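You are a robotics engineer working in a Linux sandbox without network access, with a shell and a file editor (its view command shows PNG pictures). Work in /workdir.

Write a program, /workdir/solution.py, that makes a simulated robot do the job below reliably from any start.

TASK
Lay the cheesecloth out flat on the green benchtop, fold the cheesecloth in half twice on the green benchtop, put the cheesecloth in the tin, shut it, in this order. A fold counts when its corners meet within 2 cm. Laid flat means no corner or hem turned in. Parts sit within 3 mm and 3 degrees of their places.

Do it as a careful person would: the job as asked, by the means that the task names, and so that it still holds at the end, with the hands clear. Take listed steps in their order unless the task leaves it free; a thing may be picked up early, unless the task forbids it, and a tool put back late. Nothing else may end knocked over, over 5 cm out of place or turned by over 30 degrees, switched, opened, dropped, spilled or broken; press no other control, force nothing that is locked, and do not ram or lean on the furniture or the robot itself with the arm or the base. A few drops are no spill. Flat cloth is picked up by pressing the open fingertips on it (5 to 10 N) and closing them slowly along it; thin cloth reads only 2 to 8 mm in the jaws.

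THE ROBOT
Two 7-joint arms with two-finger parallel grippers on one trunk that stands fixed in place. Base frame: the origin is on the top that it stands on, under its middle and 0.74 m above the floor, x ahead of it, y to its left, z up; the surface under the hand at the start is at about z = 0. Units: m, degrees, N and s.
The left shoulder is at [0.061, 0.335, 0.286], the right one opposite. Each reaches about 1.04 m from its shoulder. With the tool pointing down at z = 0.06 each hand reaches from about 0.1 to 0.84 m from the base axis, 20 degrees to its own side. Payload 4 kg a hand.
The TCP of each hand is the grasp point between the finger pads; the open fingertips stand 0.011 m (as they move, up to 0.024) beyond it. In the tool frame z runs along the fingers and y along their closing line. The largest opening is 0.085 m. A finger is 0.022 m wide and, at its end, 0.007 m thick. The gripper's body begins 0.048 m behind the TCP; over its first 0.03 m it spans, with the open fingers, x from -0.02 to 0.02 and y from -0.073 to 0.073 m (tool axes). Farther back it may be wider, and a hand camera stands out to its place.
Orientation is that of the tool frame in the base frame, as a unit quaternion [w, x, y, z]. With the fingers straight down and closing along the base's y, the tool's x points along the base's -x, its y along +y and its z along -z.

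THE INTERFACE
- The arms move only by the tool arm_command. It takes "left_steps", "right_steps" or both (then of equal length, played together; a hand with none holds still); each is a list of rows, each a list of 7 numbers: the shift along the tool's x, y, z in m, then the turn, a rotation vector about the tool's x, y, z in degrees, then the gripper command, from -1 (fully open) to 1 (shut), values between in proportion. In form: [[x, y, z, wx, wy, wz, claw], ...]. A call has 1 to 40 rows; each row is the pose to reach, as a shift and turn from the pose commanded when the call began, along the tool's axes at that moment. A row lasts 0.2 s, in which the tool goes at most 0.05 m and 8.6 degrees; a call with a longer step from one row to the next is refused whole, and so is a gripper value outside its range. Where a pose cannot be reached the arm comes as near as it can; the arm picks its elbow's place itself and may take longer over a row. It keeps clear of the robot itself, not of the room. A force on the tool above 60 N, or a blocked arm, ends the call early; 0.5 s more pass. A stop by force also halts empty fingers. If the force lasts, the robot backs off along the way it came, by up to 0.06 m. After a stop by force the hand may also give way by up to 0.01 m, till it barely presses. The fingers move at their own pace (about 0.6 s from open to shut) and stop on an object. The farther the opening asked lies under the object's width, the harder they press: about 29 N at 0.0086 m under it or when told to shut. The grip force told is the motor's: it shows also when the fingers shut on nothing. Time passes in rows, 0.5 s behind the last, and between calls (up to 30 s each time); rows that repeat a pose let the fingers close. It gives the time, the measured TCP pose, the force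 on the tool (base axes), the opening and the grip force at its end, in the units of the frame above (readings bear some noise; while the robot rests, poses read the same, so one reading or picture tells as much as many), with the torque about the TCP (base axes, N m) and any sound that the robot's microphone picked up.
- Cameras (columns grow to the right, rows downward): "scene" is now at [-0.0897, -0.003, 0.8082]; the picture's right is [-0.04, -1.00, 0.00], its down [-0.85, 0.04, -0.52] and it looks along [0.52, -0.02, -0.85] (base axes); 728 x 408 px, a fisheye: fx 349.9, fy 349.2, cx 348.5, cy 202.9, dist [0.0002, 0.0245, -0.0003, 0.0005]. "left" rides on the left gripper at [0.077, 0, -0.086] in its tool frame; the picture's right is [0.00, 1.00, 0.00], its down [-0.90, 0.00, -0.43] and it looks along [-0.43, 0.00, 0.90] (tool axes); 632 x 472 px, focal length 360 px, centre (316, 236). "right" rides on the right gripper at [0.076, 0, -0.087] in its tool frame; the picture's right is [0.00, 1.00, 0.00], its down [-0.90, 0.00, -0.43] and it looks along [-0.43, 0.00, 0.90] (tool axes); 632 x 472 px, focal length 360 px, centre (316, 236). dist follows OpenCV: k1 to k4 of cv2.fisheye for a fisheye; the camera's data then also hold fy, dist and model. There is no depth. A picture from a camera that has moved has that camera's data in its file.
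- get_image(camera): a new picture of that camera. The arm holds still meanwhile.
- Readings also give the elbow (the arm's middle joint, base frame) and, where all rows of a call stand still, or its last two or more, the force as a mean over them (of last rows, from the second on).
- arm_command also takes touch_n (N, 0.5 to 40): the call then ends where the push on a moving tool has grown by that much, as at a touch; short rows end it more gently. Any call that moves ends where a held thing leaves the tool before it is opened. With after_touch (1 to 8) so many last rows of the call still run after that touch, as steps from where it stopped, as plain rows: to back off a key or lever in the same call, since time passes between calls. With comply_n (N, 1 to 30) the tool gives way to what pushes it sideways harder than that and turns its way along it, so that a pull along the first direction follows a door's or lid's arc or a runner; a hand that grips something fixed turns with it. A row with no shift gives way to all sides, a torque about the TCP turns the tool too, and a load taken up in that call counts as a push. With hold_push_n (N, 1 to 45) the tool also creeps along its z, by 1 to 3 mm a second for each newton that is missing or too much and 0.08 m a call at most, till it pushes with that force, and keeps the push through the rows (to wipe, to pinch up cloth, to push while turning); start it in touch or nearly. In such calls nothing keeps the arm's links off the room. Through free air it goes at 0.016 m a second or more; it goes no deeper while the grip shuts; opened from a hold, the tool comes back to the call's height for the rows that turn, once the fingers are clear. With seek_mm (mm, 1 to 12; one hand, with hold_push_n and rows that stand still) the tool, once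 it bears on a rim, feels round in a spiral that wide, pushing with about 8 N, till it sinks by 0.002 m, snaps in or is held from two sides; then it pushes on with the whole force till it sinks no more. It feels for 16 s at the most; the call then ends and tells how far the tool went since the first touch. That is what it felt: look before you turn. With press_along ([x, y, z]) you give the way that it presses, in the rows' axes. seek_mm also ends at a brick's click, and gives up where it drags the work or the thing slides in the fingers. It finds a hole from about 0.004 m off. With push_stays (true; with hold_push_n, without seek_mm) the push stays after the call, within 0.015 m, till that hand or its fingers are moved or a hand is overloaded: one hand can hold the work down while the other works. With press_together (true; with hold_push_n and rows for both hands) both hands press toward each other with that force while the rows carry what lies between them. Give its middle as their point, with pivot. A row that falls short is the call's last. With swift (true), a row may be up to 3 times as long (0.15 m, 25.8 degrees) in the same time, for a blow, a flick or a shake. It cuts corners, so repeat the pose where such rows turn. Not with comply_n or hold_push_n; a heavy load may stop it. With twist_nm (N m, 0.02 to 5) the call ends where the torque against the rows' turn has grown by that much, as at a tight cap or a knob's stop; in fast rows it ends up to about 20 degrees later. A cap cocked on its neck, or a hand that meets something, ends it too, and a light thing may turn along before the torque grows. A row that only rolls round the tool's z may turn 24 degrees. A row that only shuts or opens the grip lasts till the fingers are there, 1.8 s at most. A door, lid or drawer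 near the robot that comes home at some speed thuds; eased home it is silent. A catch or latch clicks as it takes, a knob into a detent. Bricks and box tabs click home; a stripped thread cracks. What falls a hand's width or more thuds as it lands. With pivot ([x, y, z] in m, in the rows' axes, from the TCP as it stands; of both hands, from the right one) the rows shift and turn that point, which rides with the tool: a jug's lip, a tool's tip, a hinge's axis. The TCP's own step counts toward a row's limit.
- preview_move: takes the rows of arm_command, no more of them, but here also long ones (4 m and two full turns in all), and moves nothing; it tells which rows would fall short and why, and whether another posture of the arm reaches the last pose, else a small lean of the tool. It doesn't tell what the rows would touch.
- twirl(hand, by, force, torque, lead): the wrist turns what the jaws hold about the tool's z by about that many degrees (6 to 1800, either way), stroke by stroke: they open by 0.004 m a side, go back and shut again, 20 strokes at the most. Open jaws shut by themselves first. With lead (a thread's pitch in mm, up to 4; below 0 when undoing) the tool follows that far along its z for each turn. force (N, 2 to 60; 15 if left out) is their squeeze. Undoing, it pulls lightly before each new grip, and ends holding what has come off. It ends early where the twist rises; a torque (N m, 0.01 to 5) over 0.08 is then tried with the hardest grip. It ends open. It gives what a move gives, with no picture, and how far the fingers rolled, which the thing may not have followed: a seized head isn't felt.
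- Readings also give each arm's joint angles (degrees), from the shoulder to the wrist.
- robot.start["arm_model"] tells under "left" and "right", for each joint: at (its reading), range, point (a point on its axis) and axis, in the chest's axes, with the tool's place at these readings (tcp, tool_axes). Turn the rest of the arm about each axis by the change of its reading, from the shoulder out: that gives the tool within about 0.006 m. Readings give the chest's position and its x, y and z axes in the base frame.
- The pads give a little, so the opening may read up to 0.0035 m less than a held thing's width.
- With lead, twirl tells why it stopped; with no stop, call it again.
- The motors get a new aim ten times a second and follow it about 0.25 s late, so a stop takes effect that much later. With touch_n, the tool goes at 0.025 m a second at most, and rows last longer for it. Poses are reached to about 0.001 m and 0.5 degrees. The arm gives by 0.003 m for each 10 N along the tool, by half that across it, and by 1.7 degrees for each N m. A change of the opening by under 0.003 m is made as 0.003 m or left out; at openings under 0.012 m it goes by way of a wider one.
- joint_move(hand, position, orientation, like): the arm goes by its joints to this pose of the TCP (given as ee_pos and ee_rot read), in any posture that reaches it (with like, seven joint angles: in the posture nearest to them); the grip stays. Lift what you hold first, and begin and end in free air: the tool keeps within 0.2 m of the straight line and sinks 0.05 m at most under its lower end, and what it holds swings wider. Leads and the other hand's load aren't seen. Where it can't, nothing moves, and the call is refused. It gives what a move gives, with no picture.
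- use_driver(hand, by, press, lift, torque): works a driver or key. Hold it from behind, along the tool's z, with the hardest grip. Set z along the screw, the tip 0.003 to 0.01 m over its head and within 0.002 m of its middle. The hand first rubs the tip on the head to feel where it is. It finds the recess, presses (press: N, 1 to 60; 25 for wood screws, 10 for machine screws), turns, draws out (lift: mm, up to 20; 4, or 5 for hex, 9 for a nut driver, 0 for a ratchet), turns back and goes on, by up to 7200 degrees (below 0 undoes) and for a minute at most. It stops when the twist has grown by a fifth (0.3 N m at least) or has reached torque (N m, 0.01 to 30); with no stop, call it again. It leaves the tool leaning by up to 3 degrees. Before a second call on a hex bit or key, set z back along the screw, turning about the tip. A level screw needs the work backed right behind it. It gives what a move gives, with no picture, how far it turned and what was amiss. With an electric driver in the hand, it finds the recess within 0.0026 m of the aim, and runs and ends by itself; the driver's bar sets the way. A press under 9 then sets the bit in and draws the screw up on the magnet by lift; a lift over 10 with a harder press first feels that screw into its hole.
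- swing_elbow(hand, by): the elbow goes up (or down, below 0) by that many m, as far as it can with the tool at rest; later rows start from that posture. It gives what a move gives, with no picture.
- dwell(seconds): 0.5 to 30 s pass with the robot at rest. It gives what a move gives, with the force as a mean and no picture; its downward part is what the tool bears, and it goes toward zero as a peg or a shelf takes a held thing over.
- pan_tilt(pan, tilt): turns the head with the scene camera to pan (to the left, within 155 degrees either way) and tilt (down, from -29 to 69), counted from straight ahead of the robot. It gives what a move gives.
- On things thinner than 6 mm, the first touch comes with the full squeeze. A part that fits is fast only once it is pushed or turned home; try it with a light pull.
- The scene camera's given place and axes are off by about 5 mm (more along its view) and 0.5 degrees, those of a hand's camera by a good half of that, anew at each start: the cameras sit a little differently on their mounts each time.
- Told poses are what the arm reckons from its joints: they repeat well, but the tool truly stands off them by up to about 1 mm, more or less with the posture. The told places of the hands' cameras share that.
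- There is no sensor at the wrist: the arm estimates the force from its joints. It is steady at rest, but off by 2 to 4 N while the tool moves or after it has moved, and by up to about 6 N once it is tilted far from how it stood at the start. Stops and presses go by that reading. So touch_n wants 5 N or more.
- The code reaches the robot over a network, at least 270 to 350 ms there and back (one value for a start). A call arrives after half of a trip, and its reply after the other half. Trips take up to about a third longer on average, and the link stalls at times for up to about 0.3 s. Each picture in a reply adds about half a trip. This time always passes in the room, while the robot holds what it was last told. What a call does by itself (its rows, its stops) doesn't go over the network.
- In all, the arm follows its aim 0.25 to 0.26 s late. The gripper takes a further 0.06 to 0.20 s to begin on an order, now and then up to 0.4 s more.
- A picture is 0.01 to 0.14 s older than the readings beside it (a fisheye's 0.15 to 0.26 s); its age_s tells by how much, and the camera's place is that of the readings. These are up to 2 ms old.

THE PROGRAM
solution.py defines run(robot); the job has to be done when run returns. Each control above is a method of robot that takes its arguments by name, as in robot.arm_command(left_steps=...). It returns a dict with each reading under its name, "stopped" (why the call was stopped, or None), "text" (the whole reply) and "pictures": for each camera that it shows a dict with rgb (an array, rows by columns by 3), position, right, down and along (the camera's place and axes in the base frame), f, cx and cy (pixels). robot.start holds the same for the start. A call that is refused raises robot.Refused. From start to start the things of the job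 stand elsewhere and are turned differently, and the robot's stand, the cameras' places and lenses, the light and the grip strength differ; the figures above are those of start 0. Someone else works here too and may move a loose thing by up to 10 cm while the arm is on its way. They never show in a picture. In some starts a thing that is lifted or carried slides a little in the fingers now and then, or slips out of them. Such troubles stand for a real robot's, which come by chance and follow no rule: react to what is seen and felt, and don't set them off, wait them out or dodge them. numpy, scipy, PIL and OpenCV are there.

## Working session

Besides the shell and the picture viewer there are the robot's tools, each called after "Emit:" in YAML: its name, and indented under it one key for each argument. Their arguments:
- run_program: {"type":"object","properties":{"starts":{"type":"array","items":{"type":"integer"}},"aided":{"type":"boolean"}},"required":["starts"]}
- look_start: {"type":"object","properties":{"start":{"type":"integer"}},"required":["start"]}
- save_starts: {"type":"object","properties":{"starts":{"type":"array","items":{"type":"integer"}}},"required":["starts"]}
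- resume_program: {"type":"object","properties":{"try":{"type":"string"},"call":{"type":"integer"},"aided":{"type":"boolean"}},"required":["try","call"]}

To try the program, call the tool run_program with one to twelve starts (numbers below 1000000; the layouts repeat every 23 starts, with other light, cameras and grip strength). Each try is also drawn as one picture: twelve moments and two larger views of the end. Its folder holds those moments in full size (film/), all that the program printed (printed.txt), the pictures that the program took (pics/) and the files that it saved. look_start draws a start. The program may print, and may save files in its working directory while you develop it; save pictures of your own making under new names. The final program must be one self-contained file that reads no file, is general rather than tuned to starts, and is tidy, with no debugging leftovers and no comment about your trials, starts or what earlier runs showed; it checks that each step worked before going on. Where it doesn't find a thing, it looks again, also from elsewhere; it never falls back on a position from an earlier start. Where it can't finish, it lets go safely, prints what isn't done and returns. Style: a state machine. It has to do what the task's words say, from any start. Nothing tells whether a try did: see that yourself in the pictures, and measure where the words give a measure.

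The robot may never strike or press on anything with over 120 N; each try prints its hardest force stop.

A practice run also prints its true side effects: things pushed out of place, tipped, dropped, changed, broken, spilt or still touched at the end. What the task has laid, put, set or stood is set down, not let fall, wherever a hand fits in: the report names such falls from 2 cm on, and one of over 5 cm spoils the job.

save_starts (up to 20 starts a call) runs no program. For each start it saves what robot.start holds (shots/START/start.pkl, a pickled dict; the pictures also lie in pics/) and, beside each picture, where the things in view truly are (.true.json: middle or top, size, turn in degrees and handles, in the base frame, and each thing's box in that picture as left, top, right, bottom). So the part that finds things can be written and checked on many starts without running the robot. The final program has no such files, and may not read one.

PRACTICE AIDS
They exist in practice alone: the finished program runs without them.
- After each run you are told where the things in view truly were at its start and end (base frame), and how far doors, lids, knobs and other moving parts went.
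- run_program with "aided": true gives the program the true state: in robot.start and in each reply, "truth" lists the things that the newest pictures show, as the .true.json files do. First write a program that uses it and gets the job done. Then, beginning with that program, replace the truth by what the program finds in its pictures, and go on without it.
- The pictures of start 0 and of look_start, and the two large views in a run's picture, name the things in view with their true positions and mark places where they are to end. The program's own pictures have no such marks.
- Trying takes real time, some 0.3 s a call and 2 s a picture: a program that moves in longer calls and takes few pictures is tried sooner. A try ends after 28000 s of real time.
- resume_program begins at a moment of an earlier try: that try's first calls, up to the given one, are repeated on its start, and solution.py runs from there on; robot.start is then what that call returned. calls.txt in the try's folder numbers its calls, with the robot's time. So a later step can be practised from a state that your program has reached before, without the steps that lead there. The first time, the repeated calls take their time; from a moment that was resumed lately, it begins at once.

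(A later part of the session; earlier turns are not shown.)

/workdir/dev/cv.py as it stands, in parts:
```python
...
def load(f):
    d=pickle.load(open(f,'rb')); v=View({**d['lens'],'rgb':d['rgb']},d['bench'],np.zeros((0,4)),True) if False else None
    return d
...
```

Emit:
run_program:
  starts: [507,509,511,513,515,517,519,521,523,525,527,539]
  aided: false

```text
start 507: the program ran to its end; ended at 771 s after 309 calls; force stops 0; side effects: none; picture: runs/127_start507/film.png
truly, at the start (base frame, m): cheesecloth middle [0.416, -0.023, 0.02], its own corners [[0.339, -0.086, 0.001], [0.355, 0.043, 0.001], [0.379, 0.076, 0.038], [0.511, -0.107, 0.001]], 27% lying open; green benchtop top [0.28, -0.05, 0.0], turned -90.0 degrees; cloth tin top [0.3, 0.342, 0.004], turned -74.0 degrees; tin middle [0.3, 0.342, 0.023], turned -74.0 degrees; blue tin lid middle [0.43, -0.336, 0.022], turned 11.0 degrees
truly, at the end (base frame, m): green benchtop top [0.28, -0.05, 0.0], turned -90.0 degrees; cloth tin top [0.3, 0.342, 0.004], turned -74.0 degrees; tin middle [0.3, 0.342, 0.023], turned -74.0 degrees; blue tin lid middle [0.301, 0.343, 0.059], turned 16.0 degrees
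    0 s  survey
   31 s  make_room
   57 s  inspect
   62 s  spread
  107 s  inspect
  111 s  spread
  152 s  inspect
  156 s  check_flat
         corners or hems turned in: 0; ridges: no
  156 s  fold_once
  180 s  inspect
  186 s  check_strip
         two corners seem 1 mm apart
         two corners seem 1 mm apart
  200 s  fold_again
  224 s  inspect
  228 s  check_packet
         the four corners seem 14 mm apart
         the top one seems 10 mm above the lowest
  236 s  stow
  236 s  slide
  252 s  inspect
  256 s  check_packet
  256 s  stow
  283 s  check_tin
         the four corners seem 23 mm apart
  291 s  take_out
  325 s  inspect
  330 s  spread
  369 s  inspect
  376 s  spread
         the load slipped out of the fingers
  415 s  inspect
  423 s  spread
  459 s  inspect
  463 s  spread
  502 s  inspect
  506 s  check_flat
         corners or hems turned in: 0; ridges: no
  506 s  fold_once
  530 s  inspect
  535 s  check_strip
         two corners seem 16 mm apart
         two corners seem 12 mm apart
  546 s  iron
  572 s  inspect
  576 s  check_strip
         two corners seem 6 mm apart
         two corners seem 10 mm apart
  590 s  fold_again
  615 s  inspect
  619 s  check_packet
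         the four corners seem 4 mm apart
         the top one seems 19 mm above the lowest
  628 s  pat
  640 s  check_packet
         the four corners seem 4 mm apart
         the top one seems 16 mm above the lowest
  649 s  stow
  649 s  slide
  666 s  inspect
  668 s  check_packet
  668 s  stow
  695 s  check_tin
         the four corners seem 18 mm apart
         the top one seems 0 mm above the lowest
  707 s  bring_lid
  732 s  bring_lid
  732 s  shut
  765 s  check_lid
  767 s  finish
Done: the cloth is folded twice and lies in the shut tin.

start 509: the program ran to its end; ended at 483 s after 181 calls; force stops 0; side effects: none; picture: runs/127_start509/film.png
truly, at the start (base frame, m): cheesecloth middle [0.419, 0.119, 0.02], its own corners [[0.321, 0.127, 0.001], [0.421, 0.192, 0.001], [0.472, 0.219, 0.04], [0.395, -0.003, 0.001]], 26% lying open; green benchtop top [0.304, 0.191, 0.0], turned -135.0 degrees; cloth tin top [0.625, 0.396, 0.004], turned -166.0 degrees; tin middle [0.625, 0.396, 0.023], turned -166.0 degrees; blue tin lid middle [0.193, -0.098, 0.022], turned 140.0 degrees
truly, at the end (base frame, m): green benchtop top [0.304, 0.191, 0.0], turned -135.0 degrees; tin middle [0.625, 0.396, 0.023], turned -166.0 degrees; blue tin lid middle [0.624, 0.395, 0.059], turned 104.0 degrees
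    0 s  survey
   35 s  make_room
         the knob is not between the fingers
   57 s  survey
   73 s  make_room
  113 s  inspect
  118 s  spread
  167 s  inspect
  177 s  spread
  218 s  inspect
  223 s  check_flat
         corners or hems turned in: 0; ridges: no
  223 s  fold_once
  246 s  inspect
  251 s  check_strip
         two corners seem 12 mm apart
         two corners seem 1 mm apart
  271 s  iron
  285 s  inspect
  290 s  check_strip
         two corners seem 11 mm apart
         two corners seem 1 mm apart
  309 s  fold_again
  333 s  inspect
  337 s  check_packet
         the four corners seem 5 mm apart
         the top one seems 20 mm above the lowest
  347 s  pat
  362 s  check_packet
         the four corners seem 3 mm apart
         the top one seems 15 mm above the lowest
  378 s  stow
  378 s  slide
  400 s  inspect
  407 s  check_packet
  407 s  stow
  435 s  check_tin
         the four corners seem 11 mm apart
         the top one seems 8 mm above the lowest
  449 s  bring_lid
  449 s  shut
  478 s  check_lid
  480 s  finish
Done: the cloth is folded twice and lies in the shut tin.

start 511: the program ran to its end; ended at 1288 s after 492 calls; force stops 0; side effects: none; picture: runs/127_start511/film.png
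truly, at the start (base frame, m): cheesecloth middle [0.413, 0.042, 0.019], its own corners [[0.349, -0.035, 0.001], [0.357, 0.082, 0.001], [0.363, 0.104, 0.026], [0.517, -0.047, 0.001]], 27% lying open; green benchtop top [0.23, 0.0, 0.0], turned -90.0 degrees; cloth tin top [0.345, 0.309, 0.004], turned 10.0 degrees; tin middle [0.345, 0.309, 0.023], turned 10.0 degrees; blue tin lid middle [0.323, -0.327, 0.022], turned 78.0 degrees
truly, at the end (base frame, m): cheesecloth middle [0.513, -0.061, 0.005], its own corners [[0.536, -0.244, 0.016], [0.565, 0.099, 0.015], [0.583, 0.115, 0.007], [0.48, -0.219, 0.004]], 40% lying open; green benchtop top [0.23, 0.0, 0.0], turned -90.0 degrees; cloth tin top [0.345, 0.309, 0.004], turned 10.0 degrees; tin middle [0.345, 0.309, 0.023], turned 10.0 degrees; blue tin lid middle [0.321, -0.441, 0.022], turned 90.0 degrees
    0 s  survey
   45 s  make_room
   78 s  inspect
   82 s  spread
  129 s  inspect
  133 s  spread
  176 s  inspect
  191 s  spread
         the load slipped out of the fingers
  230 s  inspect
  242 s  spread
         the load slipped out of the fingers
  281 s  inspect
  290 s  spread
  321 s  inspect
  329 s  spread
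  369 s  inspect
  377 s  check_flat
         corners or hems turned in: 1; ridges: no
  377 s  iron
  389 s  inspect
  395 s  spread
  435 s  inspect
  439 s  check_flat
         corners or hems turned in: 1; ridges: no
  439 s  iron
  452 s  inspect
  464 s  spread
         the load slipped out of the fingers
  504 s  inspect
  517 s  spread
  560 s  inspect
  564 s  check_flat
         corners or hems turned in: 0; ridges: no
  564 s  fold_once
  587 s  inspect
  596 s  check_strip
         two corners seem 7 mm apart
         two corners seem 1 mm apart
  610 s  fold_again
         the fingers do not hold a clean pleat of both layers
  640 s  inspect
  643 s  check_strip
         two corners seem 22 mm apart
         two corners seem 71 mm apart
  658 s  iron
  673 s  inspect
  678 s  spread
  725 s  inspect
  735 s  spread
  770 s  inspect
  774 s  spread
  816 s  inspect
  820 s  check_flat
         corners or hems turned in: 1; ridges: no
  820 s  iron
  838 s  inspect
  848 s  check_flat
         corners or hems turned in: 1; ridges: no
  848 s  spread
         the load slipped out of the fingers
  890 s  inspect
  903 s  spread
  946 s  inspect
  953 s  spread
  996 s  inspect
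 1001 s  check_flat
         corners or hems turned in: 1; ridges: no
 1001 s  iron
 1015 s  inspect
 1021 s  check_flat
         corners or hems turned in: 1; ridges: no
 1021 s  spread
 1063 s  inspect
 1072 s  check_flat
         corners or hems turned in: 1; ridges: no
 1072 s  iron
 1088 s  inspect
 1094 s  check_flat
         corners or hems turned in: 0; ridges: no
 1094 s  fold_once
 1123 s  inspect
 1129 s  check_strip
         two corners seem 1 mm apart
         two corners seem 25 mm apart
 1139 s  iron
 1157 s  inspect
 1162 s  check_strip
         two corners seem 1 mm apart
         two corners seem 0 mm apart
 1172 s  iron
 1172 s  inspect
 1176 s  check_strip
         two corners seem 1 mm apart
         two corners seem 0 mm apart
 1187 s  spread
 1231 s  inspect
 1235 s  spread
 1282 s  inspect
Stopped, as the test's wall-clock cut-off is reached. Not done: lay the cloth flat, fold it once, fold it again, put it in the tin, shut the tin.

start 513: the program ran to its end; ended at 393 s after 152 calls; force stops 0; side effects: none; picture: runs/127_start513/film.png
truly, at the start (base frame, m): cheesecloth middle [0.356, -0.048, 0.021], its own corners [[0.264, -0.091, 0.001], [0.32, 0.015, 0.002], [0.35, 0.002, 0.007], [0.423, -0.158, 0.003]], 27% lying open; green benchtop top [0.18, -0.05, 0.0], turned -90.0 degrees; cloth tin top [0.307, 0.31, 0.004], turned 176.0 degrees; tin middle [0.307, 0.31, 0.023], turned 176.0 degrees; blue tin lid middle [0.326, -0.388, 0.022], turned -131.0 degrees
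truly, at the end (base frame, m): green benchtop top [0.18, -0.05, 0.0], turned -90.0 degrees; cloth tin top [0.307, 0.309, 0.004], turned 176.0 degrees; tin middle [0.307, 0.309, 0.023], turned 176.0 degrees; blue tin lid middle [0.308, 0.307, 0.059], turned -94.0 degrees
    0 s  survey
   49 s  make_room
   78 s  inspect
   87 s  spread
  128 s  inspect
  132 s  spread
  174 s  inspect
  182 s  check_flat
         corners or hems turned in: 0; ridges: no
  182 s  fold_once
  204 s  inspect
  210 s  check_strip
         two corners seem 1 mm apart
         two corners seem 0 mm apart
  225 s  fold_again
  249 s  inspect
  254 s  check_packet
         the four corners seem 15 mm apart
         the top one seems 11 mm above the lowest
  263 s  stow
  263 s  slide
  277 s  inspect
  280 s  check_packet
  280 s  stow
  307 s  check_tin
         the four corners seem 18 mm apart
         the top one seems 6 mm above the lowest
  330 s  bring_lid
  356 s  bring_lid
  356 s  shut
  385 s  check_lid
  388 s  finish
Done: the cloth is folded twice and lies in the shut tin.

start 515: the program ran to its end; ended at 400 s after 167 calls; force stops 0; side effects: none; picture: runs/127_start515/film.png
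truly, at the start (base frame, m): cheesecloth middle [0.466, -0.089, 0.02], its own corners [[0.385, -0.145, 0.001], [0.417, -0.026, 0.001], [0.441, 0.016, 0.042], [0.51, -0.183, 0.001]], 24% lying open; green benchtop top [0.28, -0.05, 0.0], turned -90.0 degrees; cloth tin top [0.42, 0.331, 0.004], turned 64.0 degrees; tin middle [0.42, 0.331, 0.023], turned 64.0 degrees; blue tin lid middle [0.351, -0.44, 0.022], turned -51.0 degrees
truly, at the end (base frame, m): green benchtop top [0.28, -0.05, 0.0], turned -90.0 degrees; tin middle [0.42, 0.331, 0.023], turned 64.0 degrees; blue tin lid middle [0.42, 0.331, 0.059], turned -117.0 degrees
    0 s  survey
   34 s  make_room
   61 s  inspect
   66 s  spread
  111 s  inspect
  117 s  spread
  157 s  inspect
  162 s  check_flat
         corners or hems turned in: 0; ridges: no
  162 s  fold_once
  185 s  inspect
  190 s  check_strip
         two corners seem 1 mm apart
         two corners seem 0 mm apart
  204 s  fold_again
         the fingers do not hold a clean pleat of both layers
  232 s  inspect
  234 s  check_strip
         two corners seem 1 mm apart
         two corners seem 1 mm apart
  245 s  fold_again
  268 s  inspect
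  272 s  check_packet
         the four corners seem 5 mm apart
         the top one seems 6 mm above the lowest
  280 s  stow
  280 s  slide
  295 s  inspect
  300 s  check_packet
  300 s  stow
  328 s  check_tin
         the four corners seem 10 mm apart
         the top one seems 11 mm above the lowest
  339 s  bring_lid
  363 s  bring_lid
  363 s  shut
  393 s  check_lid
  396 s  finish
Done: the cloth is folded twice and lies in the shut tin.

start 517: the program ran to its end; ended at 716 s after 280 calls; force stops 0; side effects: none; picture: runs/127_start517/film.png
truly, at the start (base frame, m): cheesecloth middle [0.429, 0.01, 0.021], its own corners [[0.347, -0.05, 0.001], [0.359, 0.076, 0.001], [0.39, 0.068, 0.042], [0.477, -0.09, 0.001]], 24% lying open; green benchtop top [0.28, -0.05, 0.0], turned -90.0 degrees; cloth tin top [0.39, 0.426, 0.004], turned 6.0 degrees; tin middle [0.39, 0.426, 0.023], turned 6.0 degrees; blue tin lid middle [0.314, -0.289, 0.022], turned -175.0 degrees
truly, at the end (base frame, m): green benchtop top [0.28, -0.05, 0.0], turned -90.0 degrees; tin middle [0.39, 0.426, 0.023], turned 6.0 degrees; blue tin lid middle [0.39, 0.426, 0.059], turned -174.0 degrees
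    0 s  survey
   50 s  make_room
   78 s  inspect
   83 s  spread
  128 s  inspect
  133 s  spread
  173 s  inspect
  177 s  check_flat
         corners or hems turned in: 0; ridges: no
  177 s  fold_once
  200 s  inspect
  204 s  check_strip
         two corners seem 8 mm apart
         two corners seem 1 mm apart
  214 s  fold_again
  240 s  inspect
  244 s  check_packet
         the four corners seem 7 mm apart
         the top one seems 15 mm above the lowest
  252 s  stow
  252 s  slide
  268 s  inspect
  271 s  check_packet
  271 s  stow
  298 s  check_tin
         the four corners seem 28 mm apart
  307 s  take_out
  349 s  inspect
  353 s  spread
         the load slipped out of the fingers
  393 s  inspect
         the tin or the lid has moved
  400 s  survey
  413 s  make_room
  413 s  inspect
  418 s  spread
  464 s  inspect
  468 s  check_flat
         corners or hems turned in: 0; ridges: no
  468 s  fold_once
  490 s  inspect
  501 s  check_strip
         two corners seem 0 mm apart
         two corners seem 12 mm apart
  511 s  iron
  525 s  inspect
  529 s  check_strip
         two corners seem 1 mm apart
         two corners seem 3 mm apart
  539 s  fold_again
  567 s  inspect
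  572 s  check_packet
         the four corners seem 3 mm apart
         the top one seems 9 mm above the lowest
  581 s  stow
  581 s  slide
  598 s  inspect
  600 s  check_packet
  600 s  stow
  628 s  check_tin
         the four corners seem 11 mm apart
         the top one seems 6 mm above the lowest
  649 s  bring_lid
  675 s  bring_lid
  675 s  shut
  709 s  check_lid
  712 s  finish
Done: the cloth is folded twice and lies in the shut tin.

start 519: the program ran to its end; ended at 441 s after 169 calls; force stops 0; side effects: none; picture: runs/127_start519/film.png
truly, at the start (base frame, m): cheesecloth middle [0.127, 0.128, 0.019], its own corners [[0.205, 0.163, 0.001], [0.197, 0.058, 0.001], [0.171, 0.055, 0.038], [-0.001, 0.2, 0.001]], 27% lying open; green benchtop top [0.27, 0.1, 0.0], turned 90.0 degrees; cloth tin top [0.346, -0.271, 0.004], turned 81.0 degrees; tin middle [0.346, -0.271, 0.023], turned 81.0 degrees; blue tin lid middle [0.263, 0.349, 0.022], turned -98.0 degrees
truly, at the end (base frame, m): green benchtop top [0.27, 0.1, 0.0], turned 90.0 degrees; cloth tin top [0.346, -0.27, 0.004], turned 81.0 degrees; tin middle [0.346, -0.27, 0.023], turned 81.0 degrees; blue tin lid middle [0.345, -0.269, 0.059], turned -99.0 degrees
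    0 s  survey
   41 s  make_room
   76 s  inspect
   81 s  spread
  128 s  inspect
  132 s  spread
  171 s  inspect
  175 s  check_flat
         corners or hems turned in: 0; ridges: no
  175 s  fold_once
  200 s  inspect
  204 s  check_strip
         two corners seem 3 mm apart
         two corners seem 1 mm apart
  217 s  fold_again
         the fingers do not hold a clean pleat of both layers
  247 s  inspect
  250 s  check_strip
         two corners seem 1 mm apart
         two corners seem 1 mm apart
  263 s  fold_again
  286 s  inspect
  290 s  check_packet
         the four corners seem 2 mm apart
         the top one seems 4 mm above the lowest
  298 s  stow
  298 s  slide
  321 s  inspect
  328 s  check_packet
  328 s  stow
  355 s  check_tin
         the four corners seem 0 mm apart
         the top one seems 0 mm above the lowest
  375 s  bring_lid
  405 s  bring_lid
  405 s  shut
  434 s  check_lid
  437 s  finish
Done: the cloth is folded twice and lies in the shut tin.

start 521: the program ran to its end; ended at 663 s after 283 calls; force stops 0; side effects: none; picture: runs/127_start521/film.png
truly, at the start (base frame, m): cheesecloth middle [0.369, 0.006, 0.019], its own corners [[0.321, -0.078, 0.001], [0.309, 0.04, 0.001], [0.307, 0.11, 0.041], [0.429, -0.073, 0.001]], 25% lying open; green benchtop top [0.28, -0.05, 0.0], turned -90.0 degrees; cloth tin top [0.387, 0.358, 0.004], turned 64.0 degrees; tin middle [0.387, 0.358, 0.023], turned 64.0 degrees; blue tin lid middle [0.4, -0.353, 0.022], turned -154.0 degrees
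truly, at the end (base frame, m): green benchtop top [0.28, -0.05, 0.0], turned -90.0 degrees; tin middle [0.387, 0.358, 0.023], turned 64.0 degrees; blue tin lid middle [0.386, 0.36, 0.059], turned 154.0 degrees
    0 s  survey
   49 s  make_room
   73 s  inspect
   77 s  spread
  124 s  inspect
  134 s  spread
  176 s  inspect
  180 s  spread
  218 s  inspect
  226 s  check_flat
         corners or hems turned in: 0; ridges: no
  226 s  fold_once
         the fingers closed on nothing
  251 s  inspect
  254 s  check_flat
         corners or hems turned in: 0; ridges: no
  254 s  fold_once
  277 s  inspect
  282 s  check_strip
         two corners seem 3 mm apart
         two corners seem 35 mm apart
  296 s  iron
  308 s  inspect
  312 s  check_strip
         two corners seem 3 mm apart
         two corners seem 1 mm apart
  325 s  fold_again
         the fingers do not hold a clean pleat of both layers
  350 s  inspect
  357 s  check_strip
         two corners seem 3 mm apart
         two corners seem 1 mm apart
  370 s  fold_again
  393 s  inspect
  397 s  check_packet
         the four corners seem 4 mm apart
         the top one seems 13 mm above the lowest
  404 s  stow
  404 s  slide
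  419 s  inspect
  430 s  check_packet
  430 s  stow
  456 s  check_tin
         the four corners seem 16 mm apart
         the top one seems 9 mm above the lowest
  470 s  bring_lid
  494 s  bring_lid
  494 s  shut
  525 s  check_lid
         the lid does not sit in the tin
  529 s  bring_lid
  553 s  check_tin
  557 s  bring_lid
  557 s  shut
         the load slipped out of the fingers
  576 s  bring_lid
  576 s  shut
         the knob is not between the fingers
  598 s  bring_lid
  598 s  shut
         the load slipped out of the fingers
  625 s  bring_lid
  625 s  shut
  657 s  check_lid
  660 s  finish
Done: the cloth is folded twice and lies in the shut tin.

start 523: the program ran to its end; ended at 665 s after 265 calls; force stops 0; side effects: none; picture: runs/127_start523/film.png
truly, at the start (base frame, m): cheesecloth middle [0.475, 0.004, 0.021], its own corners [[0.417, -0.078, 0.001], [0.409, 0.041, 0.001], [0.44, 0.112, 0.049], [0.567, -0.079, 0.001]], 28% lying open; green benchtop top [0.28, -0.05, 0.0], turned -90.0 degrees; cloth tin top [0.368, 0.315, 0.004], turned -106.0 degrees; tin middle [0.368, 0.315, 0.023], turned -106.0 degrees; blue tin lid middle [0.429, -0.434, 0.022], turned 63.0 degrees
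truly, at the end (base frame, m): green benchtop top [0.28, -0.05, 0.0], turned -90.0 degrees; cloth tin top [0.343, 0.386, 0.004], turned -106.0 degrees; tin middle [0.343, 0.386, 0.023], turned -106.0 degrees; blue tin lid middle [0.344, 0.385, 0.059], turned 73.0 degrees
    0 s  survey
   44 s  make_room
   71 s  inspect
   75 s  spread
  122 s  inspect
  130 s  spread
  171 s  inspect
  175 s  check_flat
         corners or hems turned in: 0; ridges: no
  175 s  fold_once
  198 s  inspect
  204 s  check_strip
         two corners seem 4 mm apart
         two corners seem 1 mm apart
  218 s  fold_again
  242 s  inspect
  246 s  check_packet
         the four corners seem 14 mm apart
         the top one seems 18 mm above the lowest
  255 s  pat
  264 s  check_packet
         the four corners seem 12 mm apart
         the top one seems 22 mm above the lowest
  272 s  pat
  281 s  check_packet
         the four corners seem 11 mm apart
         the top one seems 21 mm above the lowest
  289 s  unfold
  313 s  inspect
         the tin or the lid has moved
  317 s  survey
  339 s  make_room
  339 s  inspect
  344 s  spread
  383 s  inspect
  388 s  check_flat
         corners or hems turned in: 1; ridges: no
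  388 s  iron
  401 s  inspect
  405 s  check_flat
         corners or hems turned in: 0; ridges: no
  405 s  fold_once
  430 s  inspect
  434 s  check_strip
         two corners seem 0 mm apart
         two corners seem 1 mm apart
  449 s  fold_again
  474 s  inspect
  478 s  check_packet
         the four corners seem 11 mm apart
         the top one seems 11 mm above the lowest
  486 s  stow
  486 s  slide
  503 s  inspect
  506 s  check_packet
  506 s  stow
  534 s  check_tin
         the four corners seem 13 mm apart
         the top one seems 15 mm above the lowest
  554 s  pat
  567 s  check_tin
         the four corners seem 14 mm apart
         the top one seems 6 mm above the lowest
  588 s  bring_lid
  613 s  bring_lid
  613 s  shut
  649 s  check_lid
  661 s  finish
Done: the cloth is folded twice and lies in the shut tin.

start 525: the program ran to its end; ended at 1151 s after 476 calls; force stops 0; side effects: none; picture: runs/127_start525/film.png
truly, at the start (base frame, m): cheesecloth middle [0.406, -0.018, 0.02], its own corners [[0.323, -0.079, 0.001], [0.369, 0.035, 0.001], [0.383, 0.098, 0.041], [0.464, -0.122, 0.002]], 27% lying open; green benchtop top [0.28, -0.05, 0.0], turned -90.0 degrees; cloth tin top [0.471, 0.386, 0.004], turned -83.0 degrees; tin middle [0.471, 0.386, 0.023], turned -83.0 degrees; blue tin lid middle [0.35, -0.439, 0.022], turned -59.0 degrees
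truly, at the end (base frame, m): green benchtop top [0.28, -0.05, 0.0], turned -90.0 degrees; tin middle [0.471, 0.386, 0.023], turned -83.0 degrees; blue tin lid middle [0.47, 0.388, 0.059], turned -83.0 degrees
t
  320 s  fold_again
  345 s  inspect
  349 s  unfold
  375 s  inspect
  381 s  spread
  423 s  inspect
  427 s  spread
  465 s  inspect
  469 s  check_flat
         corners or hems turned in: 0; ridges: no
  469 s  fold_once
  494 s  inspect
  498 s  check_strip
         two corners seem 5 mm apart
         two corners seem 0 mm apart
  512 s  fold_again
         the fingers do not hold a clean pleat of both layers
  539 s  inspect
  542 s  check_strip
         two corners seem 5 mm apart
         two corners seem 1 mm apart
  556 s  fold_again
  581 s  inspect
  585 s  check_packet
         the four corners seem 22 mm apart
  590 s  unfold
  619 s  inspect
  629 s  spread
  669 s  inspect
  673 s  check_flat
         corners or hems turned in: 0; ridges: no
  673 s  fold_once
  696 s  inspect
  704 s  check_strip
         two corners seem 7 mm apart
         two corners seem 10 mm apart
  719 s  iron
  732 s  inspect
  736 s  check_strip
         two corners seem 7 mm apart
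         two corners seem 7 mm apart
  750 s  fold_again
         the fingers do not hold a clean pleat of both layers
  777 s  inspect
  780 s  check_strip
         two corners seem 6 mm apart
         two corners seem 1 mm apart
  794 s  fold_again
         the fingers do not hold a clean pleat of both layers
  820 s  inspect
  823 s  check_strip
         two corners seem 6 mm apart
         two corners seem 0 mm apart
  837 s  fold_again
         the fingers do not hold a clean pleat of both layers
  866 s  inspect
  868 s  check_strip
         two corners seem 5 mm apart
         two corners seem 0 mm apart
  882 s  fold_again
  882 s  slide
  896 s  inspect
  900 s  check_strip
         two corners seem 5 mm apart
         two corners seem 1 mm apart
  915 s  fold_again
  940 s  inspect
  944 s  check_packet
         the four corners seem 8 mm apart
         the top one seems 16 mm above the lowest
  960 s  pat
  974 s  check_packet
         the four corners seem 8 mm apart
         the top one seems 11 mm above the lowest
  990 s  stow
  990 s  slide
 1011 s  inspect
 1017 s  check_packet
 1017 s  stow
 1043 s  check_tin
         the four corners seem 15 mm apart
         the top one seems 13 mm above the lowest
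 1055 s  pat
 1068 s  check_tin
         the four corners seem 15 mm apart
         the top one seems 13 mm above the lowest
 1083 s  bring_lid
 1107 s  bring_lid
 1107 s  shut
 1144 s  check_lid
 1147 s  finish
Done: the cloth is folded twice and lies in the shut tin.

start 527: the program ran to its end; ended at 1284 s after 508 calls; force stops 0; side effects: none; picture: runs/127_start527/film.png
truly, at the start (base frame, m): cheesecloth middle [0.369, -0.016, 0.017], its own corners [[0.299, -0.095, 0.001], [0.303, 0.026, 0.001], [0.276, 0.082, 0.001], [0.544, -0.052, 0.002]], 36% lying open; green benchtop top [0.28, -0.05, 0.0], turned -90.0 degrees; cloth tin top [0.373, 0.347, 0.004], turned 130.0 degrees; tin middle [0.373, 0.347, 0.023], turned 130.0 degrees; blue tin lid middle [0.362, -0.361, 0.022], turned 124.0 degrees
truly, at the end (base frame, m): cheesecloth middle [0.462, -0.016, 0.01], its own corners [[0.295, -0.012, 0.004], [0.518, 0.105, 0.007], [0.53, 0.121, 0.001], [0.332, -0.072, 0.011]], 35% lying open; green benchtop top [0.28, -0.05, 0.0], turned -90.0 degrees; cloth tin top [0.373, 0.347, 0.004], turned 130.0 degrees; tin middle [0.373, 0.347, 0.023], turned 130.0 degrees; blue tin lid middle [0.42, -0.454, 0.022], turned 90.0 degrees
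spect
  115 s  spread
         the fingers closed on nothing
  139 s  inspect
  143 s  spread
  186 s  inspect
  197 s  spread
         the load slipped out of the fingers
  237 s  inspect
  247 s  spread
  284 s  inspect
  288 s  spread
  328 s  inspect
  332 s  spread
  375 s  inspect
  383 s  check_flat
         corners or hems turned in: 0; ridges: no
  383 s  fold_once
  407 s  inspect
  412 s  check_strip
         two corners seem 7 mm apart
         two corners seem 1 mm apart
  427 s  fold_again
         the fingers do not hold a clean pleat of both layers
  454 s  inspect
  457 s  check_strip
         two corners seem 7 mm apart
         two corners seem 2 mm apart
  468 s  fold_again
  493 s  inspect
  498 s  check_packet
         the four corners seem 18 mm apart
  502 s  unfold
  533 s  inspect
  538 s  spread
  581 s  inspect
  590 s  spread
  626 s  inspect
  636 s  spread
  678 s  inspect
  688 s  spread
  731 s  inspect
  736 s  spread
         the load slipped out of the fingers
  771 s  inspect
  783 s  spread
  821 s  inspect
  829 s  spread
  869 s  inspect
  875 s  spread
  917 s  inspect
  924 s  check_flat
         corners or hems turned in: 0; ridges: no
  924 s  fold_once
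  947 s  inspect
  952 s  check_strip
         two corners seem 13 mm apart
         two corners seem 9 mm apart
  967 s  iron
  998 s  inspect
 1003 s  check_strip
         two corners seem 9 mm apart
         two corners seem 8 mm apart
 1017 s  fold_again
         the fingers do not hold a clean pleat of both layers
 1045 s  inspect
 1048 s  check_strip
         two corners seem 9 mm apart
         two corners seem 3 mm apart
 1058 s  fold_again
         the fingers do not hold a clean pleat of both layers
 1086 s  inspect
 1089 s  check_strip
         two corners seem 10 mm apart
         two corners seem 1 mm apart
 1100 s  fold_again
 1100 s  slide
 1116 s  inspect
 1121 s  check_strip
         two corners seem 9 mm apart
         two corners seem 1 mm apart
 1135 s  fold_again
         the fingers do not hold a clean pleat of both layers
 1163 s  inspect
 1167 s  check_strip
         two corners seem 10 mm apart
         two corners seem 8 mm apart
 1178 s  fold_again
 1203 s  inspect
 1207 s  check_packet
         the four corners seem 67 mm apart
 1212 s  unfold
 1240 s  inspect
 1245 s  spread
 1281 s  inspect
Stopped, as the test's wall-clock cut-off is reached. Not done: lay the cloth flat, fold it once, fold it again, put it in the tin, shut the tin.

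start 539: the program ran to its end; ended at 1223 s after 496 calls; force stops 0; side effects: none; picture: runs/127_start539/film.png
truly, at the start (base frame, m): cheesecloth middle [0.435, 0.119, 0.02], its own corners [[0.332, 0.121, 0.001], [0.426, 0.202, 0.001], [0.478, 0.223, 0.049], [0.409, 0.016, 0.015]], 26% lying open; green benchtop top [0.304, 0.191, 0.0], turned -135.0 degrees; cloth tin top [0.648, 0.409, 0.004], turned 9.0 degrees; tin middle [0.648, 0.409, 0.023], turned 9.0 degrees; blue tin lid middle [0.201, -0.156, 0.022], turned -42.0 degrees
truly, at the end (base frame, m): cheesecloth middle [0.313, 0.111, 0.003], its own corners [[0.364, 0.301, 0.001], [0.385, 0.289, 0.001], [0.14, 0.037, 0.001], [0.13, 0.059, 0.001]], 51% lying open; green benchtop top [0.304, 0.191, 0.0], turned -135.0 degrees; tin middle [0.648, 0.409, 0.023], turned 9.0 degrees; blue tin lid middle [0.263, 0.474, 0.022], turned -45.0 degrees
inspect
   77 s  spread
  125 s  inspect
  134 s  spread
  171 s  inspect
  175 s  check_flat
         corners or hems turned in: 1; ridges: no
  175 s  iron
  187 s  inspect
  190 s  check_flat
         corners or hems turned in: 0; ridges: no
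  190 s  fold_once
  212 s  inspect
  221 s  check_strip
         two corners seem 13 mm apart
         two corners seem 1 mm apart
  237 s  iron
  254 s  inspect
  258 s  check_strip
         two corners seem 6 mm apart
         two corners seem 1 mm apart
  274 s  fold_again
         the fingers do not hold a clean pleat of both layers
  301 s  inspect
  304 s  check_strip
         two corners seem 6 mm apart
         two corners seem 1 mm apart
  316 s  fold_again
         the fingers do not hold a clean pleat of both layers
  342 s  inspect
  347 s  spread
  395 s  inspect
  401 s  spread
         the fingers closed on nothing
  424 s  inspect
  432 s  spread
         the fingers closed on nothing
  458 s  inspect
  468 s  spread
  516 s  inspect
  520 s  spread
  557 s  inspect
  561 s  spread
  600 s  inspect
  604 s  check_flat
         corners or hems turned in: 1; ridges: no
  604 s  iron
  616 s  inspect
  622 s  check_flat
         corners or hems turned in: 0; ridges: no
  622 s  fold_once
  644 s  inspect
  653 s  check_strip
         two corners seem 1 mm apart
         two corners seem 0 mm apart
  665 s  fold_again
         the fingers do not hold a clean pleat of both layers
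  694 s  inspect
  698 s  spread
  736 s  inspect
  743 s  spread
  784 s  inspect
  791 s  spread
  833 s  inspect
  837 s  spread
  878 s  inspect
  882 s  check_flat
         corners or hems turned in: 1; ridges: no
  882 s  iron
  895 s  inspect
  902 s  spread
  941 s  inspect
  945 s  check_flat
         corners or hems turned in: 0; ridges: no
  945 s  fold_once
  967 s  inspect
  976 s  check_strip
         two corners seem 8 mm apart
         two corners seem 1 mm apart
  989 s  fold_again
 1013 s  inspect
 1017 s  check_packet
         the four corners seem 21 mm apart
 1021 s  unfold
 1053 s  inspect
 1058 s  spread
 1094 s  inspect
 1098 s  spread
 1141 s  inspect
 1145 s  check_flat
         corners or hems turned in: 0; ridges: no
 1145 s  fold_once
 1168 s  inspect
 1178 s  check_strip
         two corners seem 2 mm apart
         two corners seem 21 mm apart
 1190 s  iron
 1219 s  inspect
Stopped, as the test's wall-clock cut-off is reached. Not done: fold it once, fold it again, put it in the tin, shut the tin.
```

```bash
cd /workdir; cp solution.py /tmp/solution_tested2.py; cp /tmp/solution_final2.py solution.py; python3 -m py_compile solution.py; diff solution.py /tmp/solution_tested2.py | head -20; tail -4 solution.py; grep -n -i -E "truth|debug|imwrite|open\(|pickle|json|_CutOff|trial" solution.py; grep -c slipped runs/127_start*/printed.txt; python3 - <<'EOF'
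import glob, json, numpy as np
from PIL import Image, ImageDraw
T={507:(.3,.342),509:(.625,.396),513:(.307,.31),515:(.42,.331),517:(.39,.426),519:(.346,-.27),521:(.387,.358),523:(.343,.386),525:(.471,.386)}
sheet=Image.new('RGB',(5*380,4*250))
for k,(st,t) in enumerate(T.items()):
    fs=sorted((f for f in glob.glob(f'runs/127_start{st}/pics/*.png') if 'scene' not in f), key=lambda f:int(f.split('/')[-1].split('_')[0]))
    over=[f for f in fs if np.linalg.norm(np.array(json.load(open(f[:-4]+'.json'))['position'])-(*t,0.465))<0.05]
    def crop(f): return Image.open(f).convert('RGB').crop((126,20,506,270))
    def is_lid(f):
        a=np.array(crop(f),float)[60:190,120:260]; return a[...,2].mean()>a[...,0].mean()+3
    opened=[f for f in over if not is_lid(f)][-1]
    for row,f in enumerate((opened,over[-1])):
        im=crop(f); ImageDraw.Draw(im).text((4,4),str(st),fill=(255,255,0)); sheet.paste(im,(k%5*380,(k//5*2+row)*250))
sheet.save('/tmp/ends.png')
EOF
```

```text
2185a2186,2199
> 
> 
> import time as _time
> _begun = _time.time()
> 
> 
> class _CutOff(dict):
>     def __getitem__(self, name):
>         if _time.time() - _begun > 2900 and name not in ("check_lid", "finish"):
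>             raise Stuck("the test's wall-clock cut-off is reached")
>         return dict.__getitem__(self, name)
> 
> 
> Job.VISITS = _CutOff(Job.VISITS)


def run(robot):
    Job(robot).run()
runs/127_start507/printed.txt:1
runs/127_start509/printed.txt:0
runs/127_start511/printed.txt:4
runs/127_start513/printed.txt:0
runs/127_start515/printed.txt:0
runs/127_start517/printed.txt:1
runs/127_start519/printed.txt:0
runs/127_start521/printed.txt:2
runs/127_start523/printed.txt:0
runs/127_start525/printed.txt:0
runs/127_start527/printed.txt:2
runs/127_start539/printed.txt:0
```

View /tmp/ends.png

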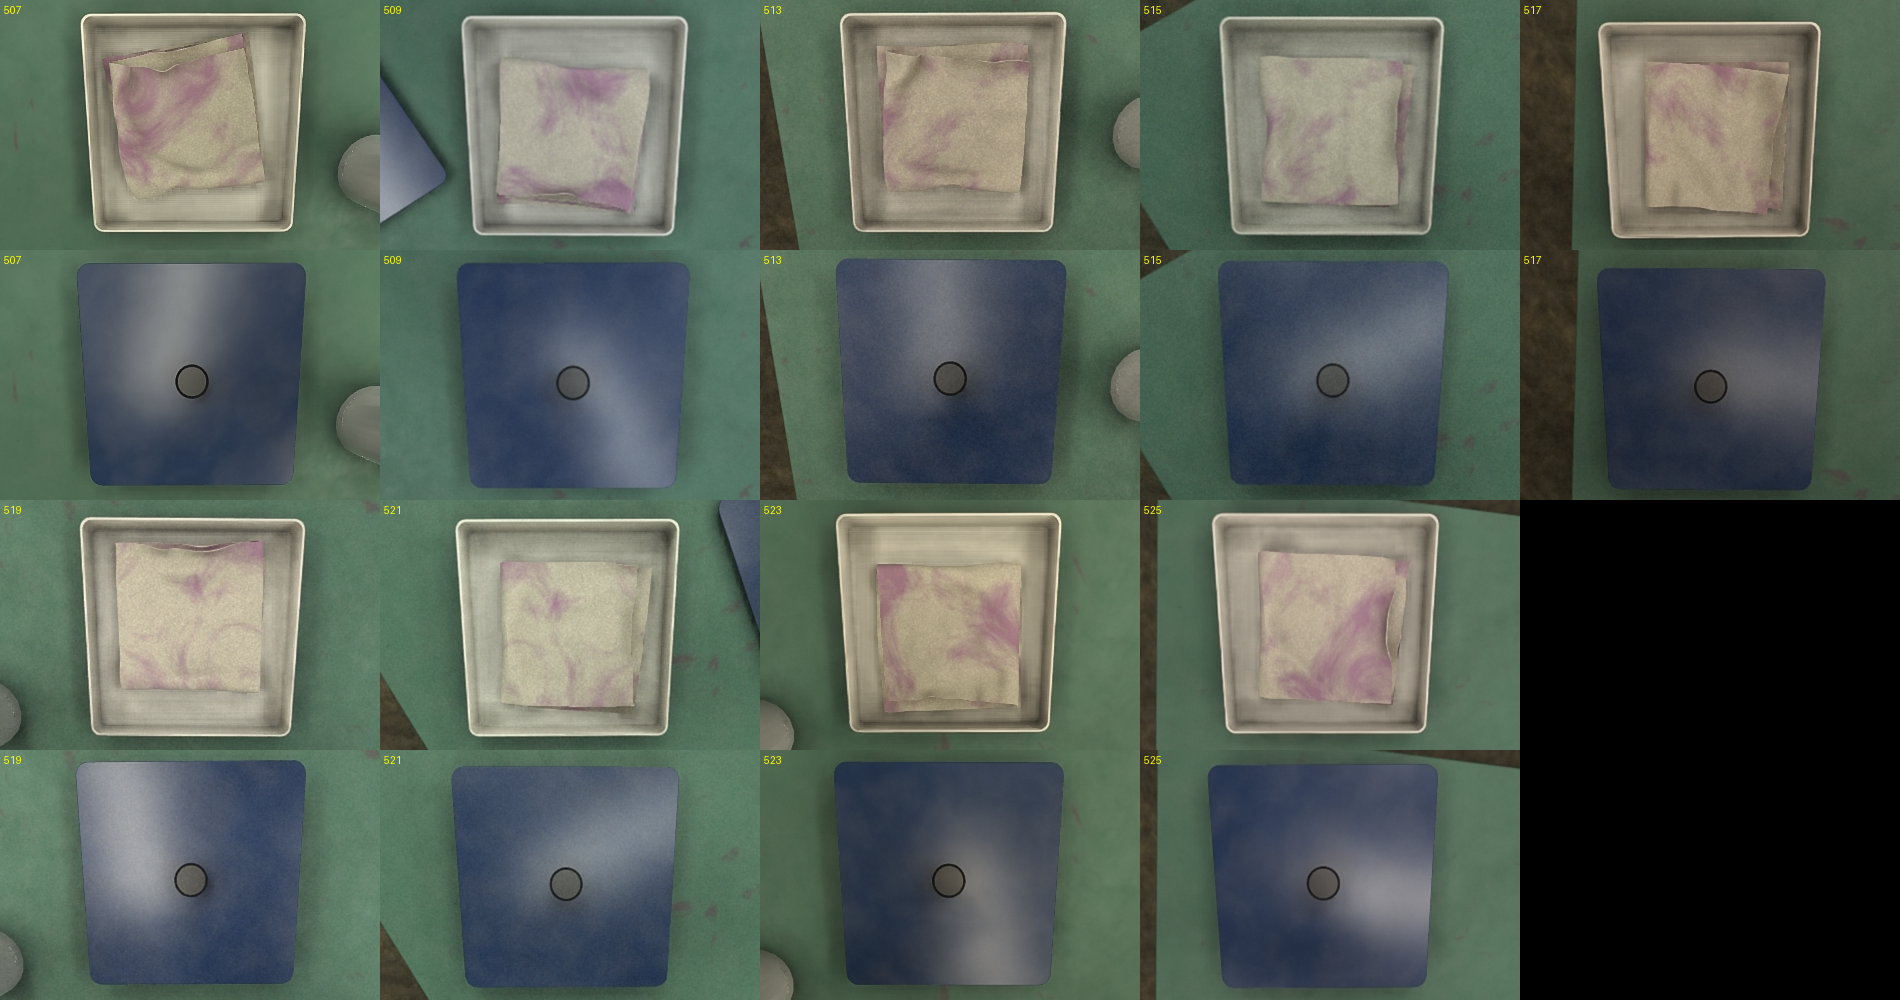

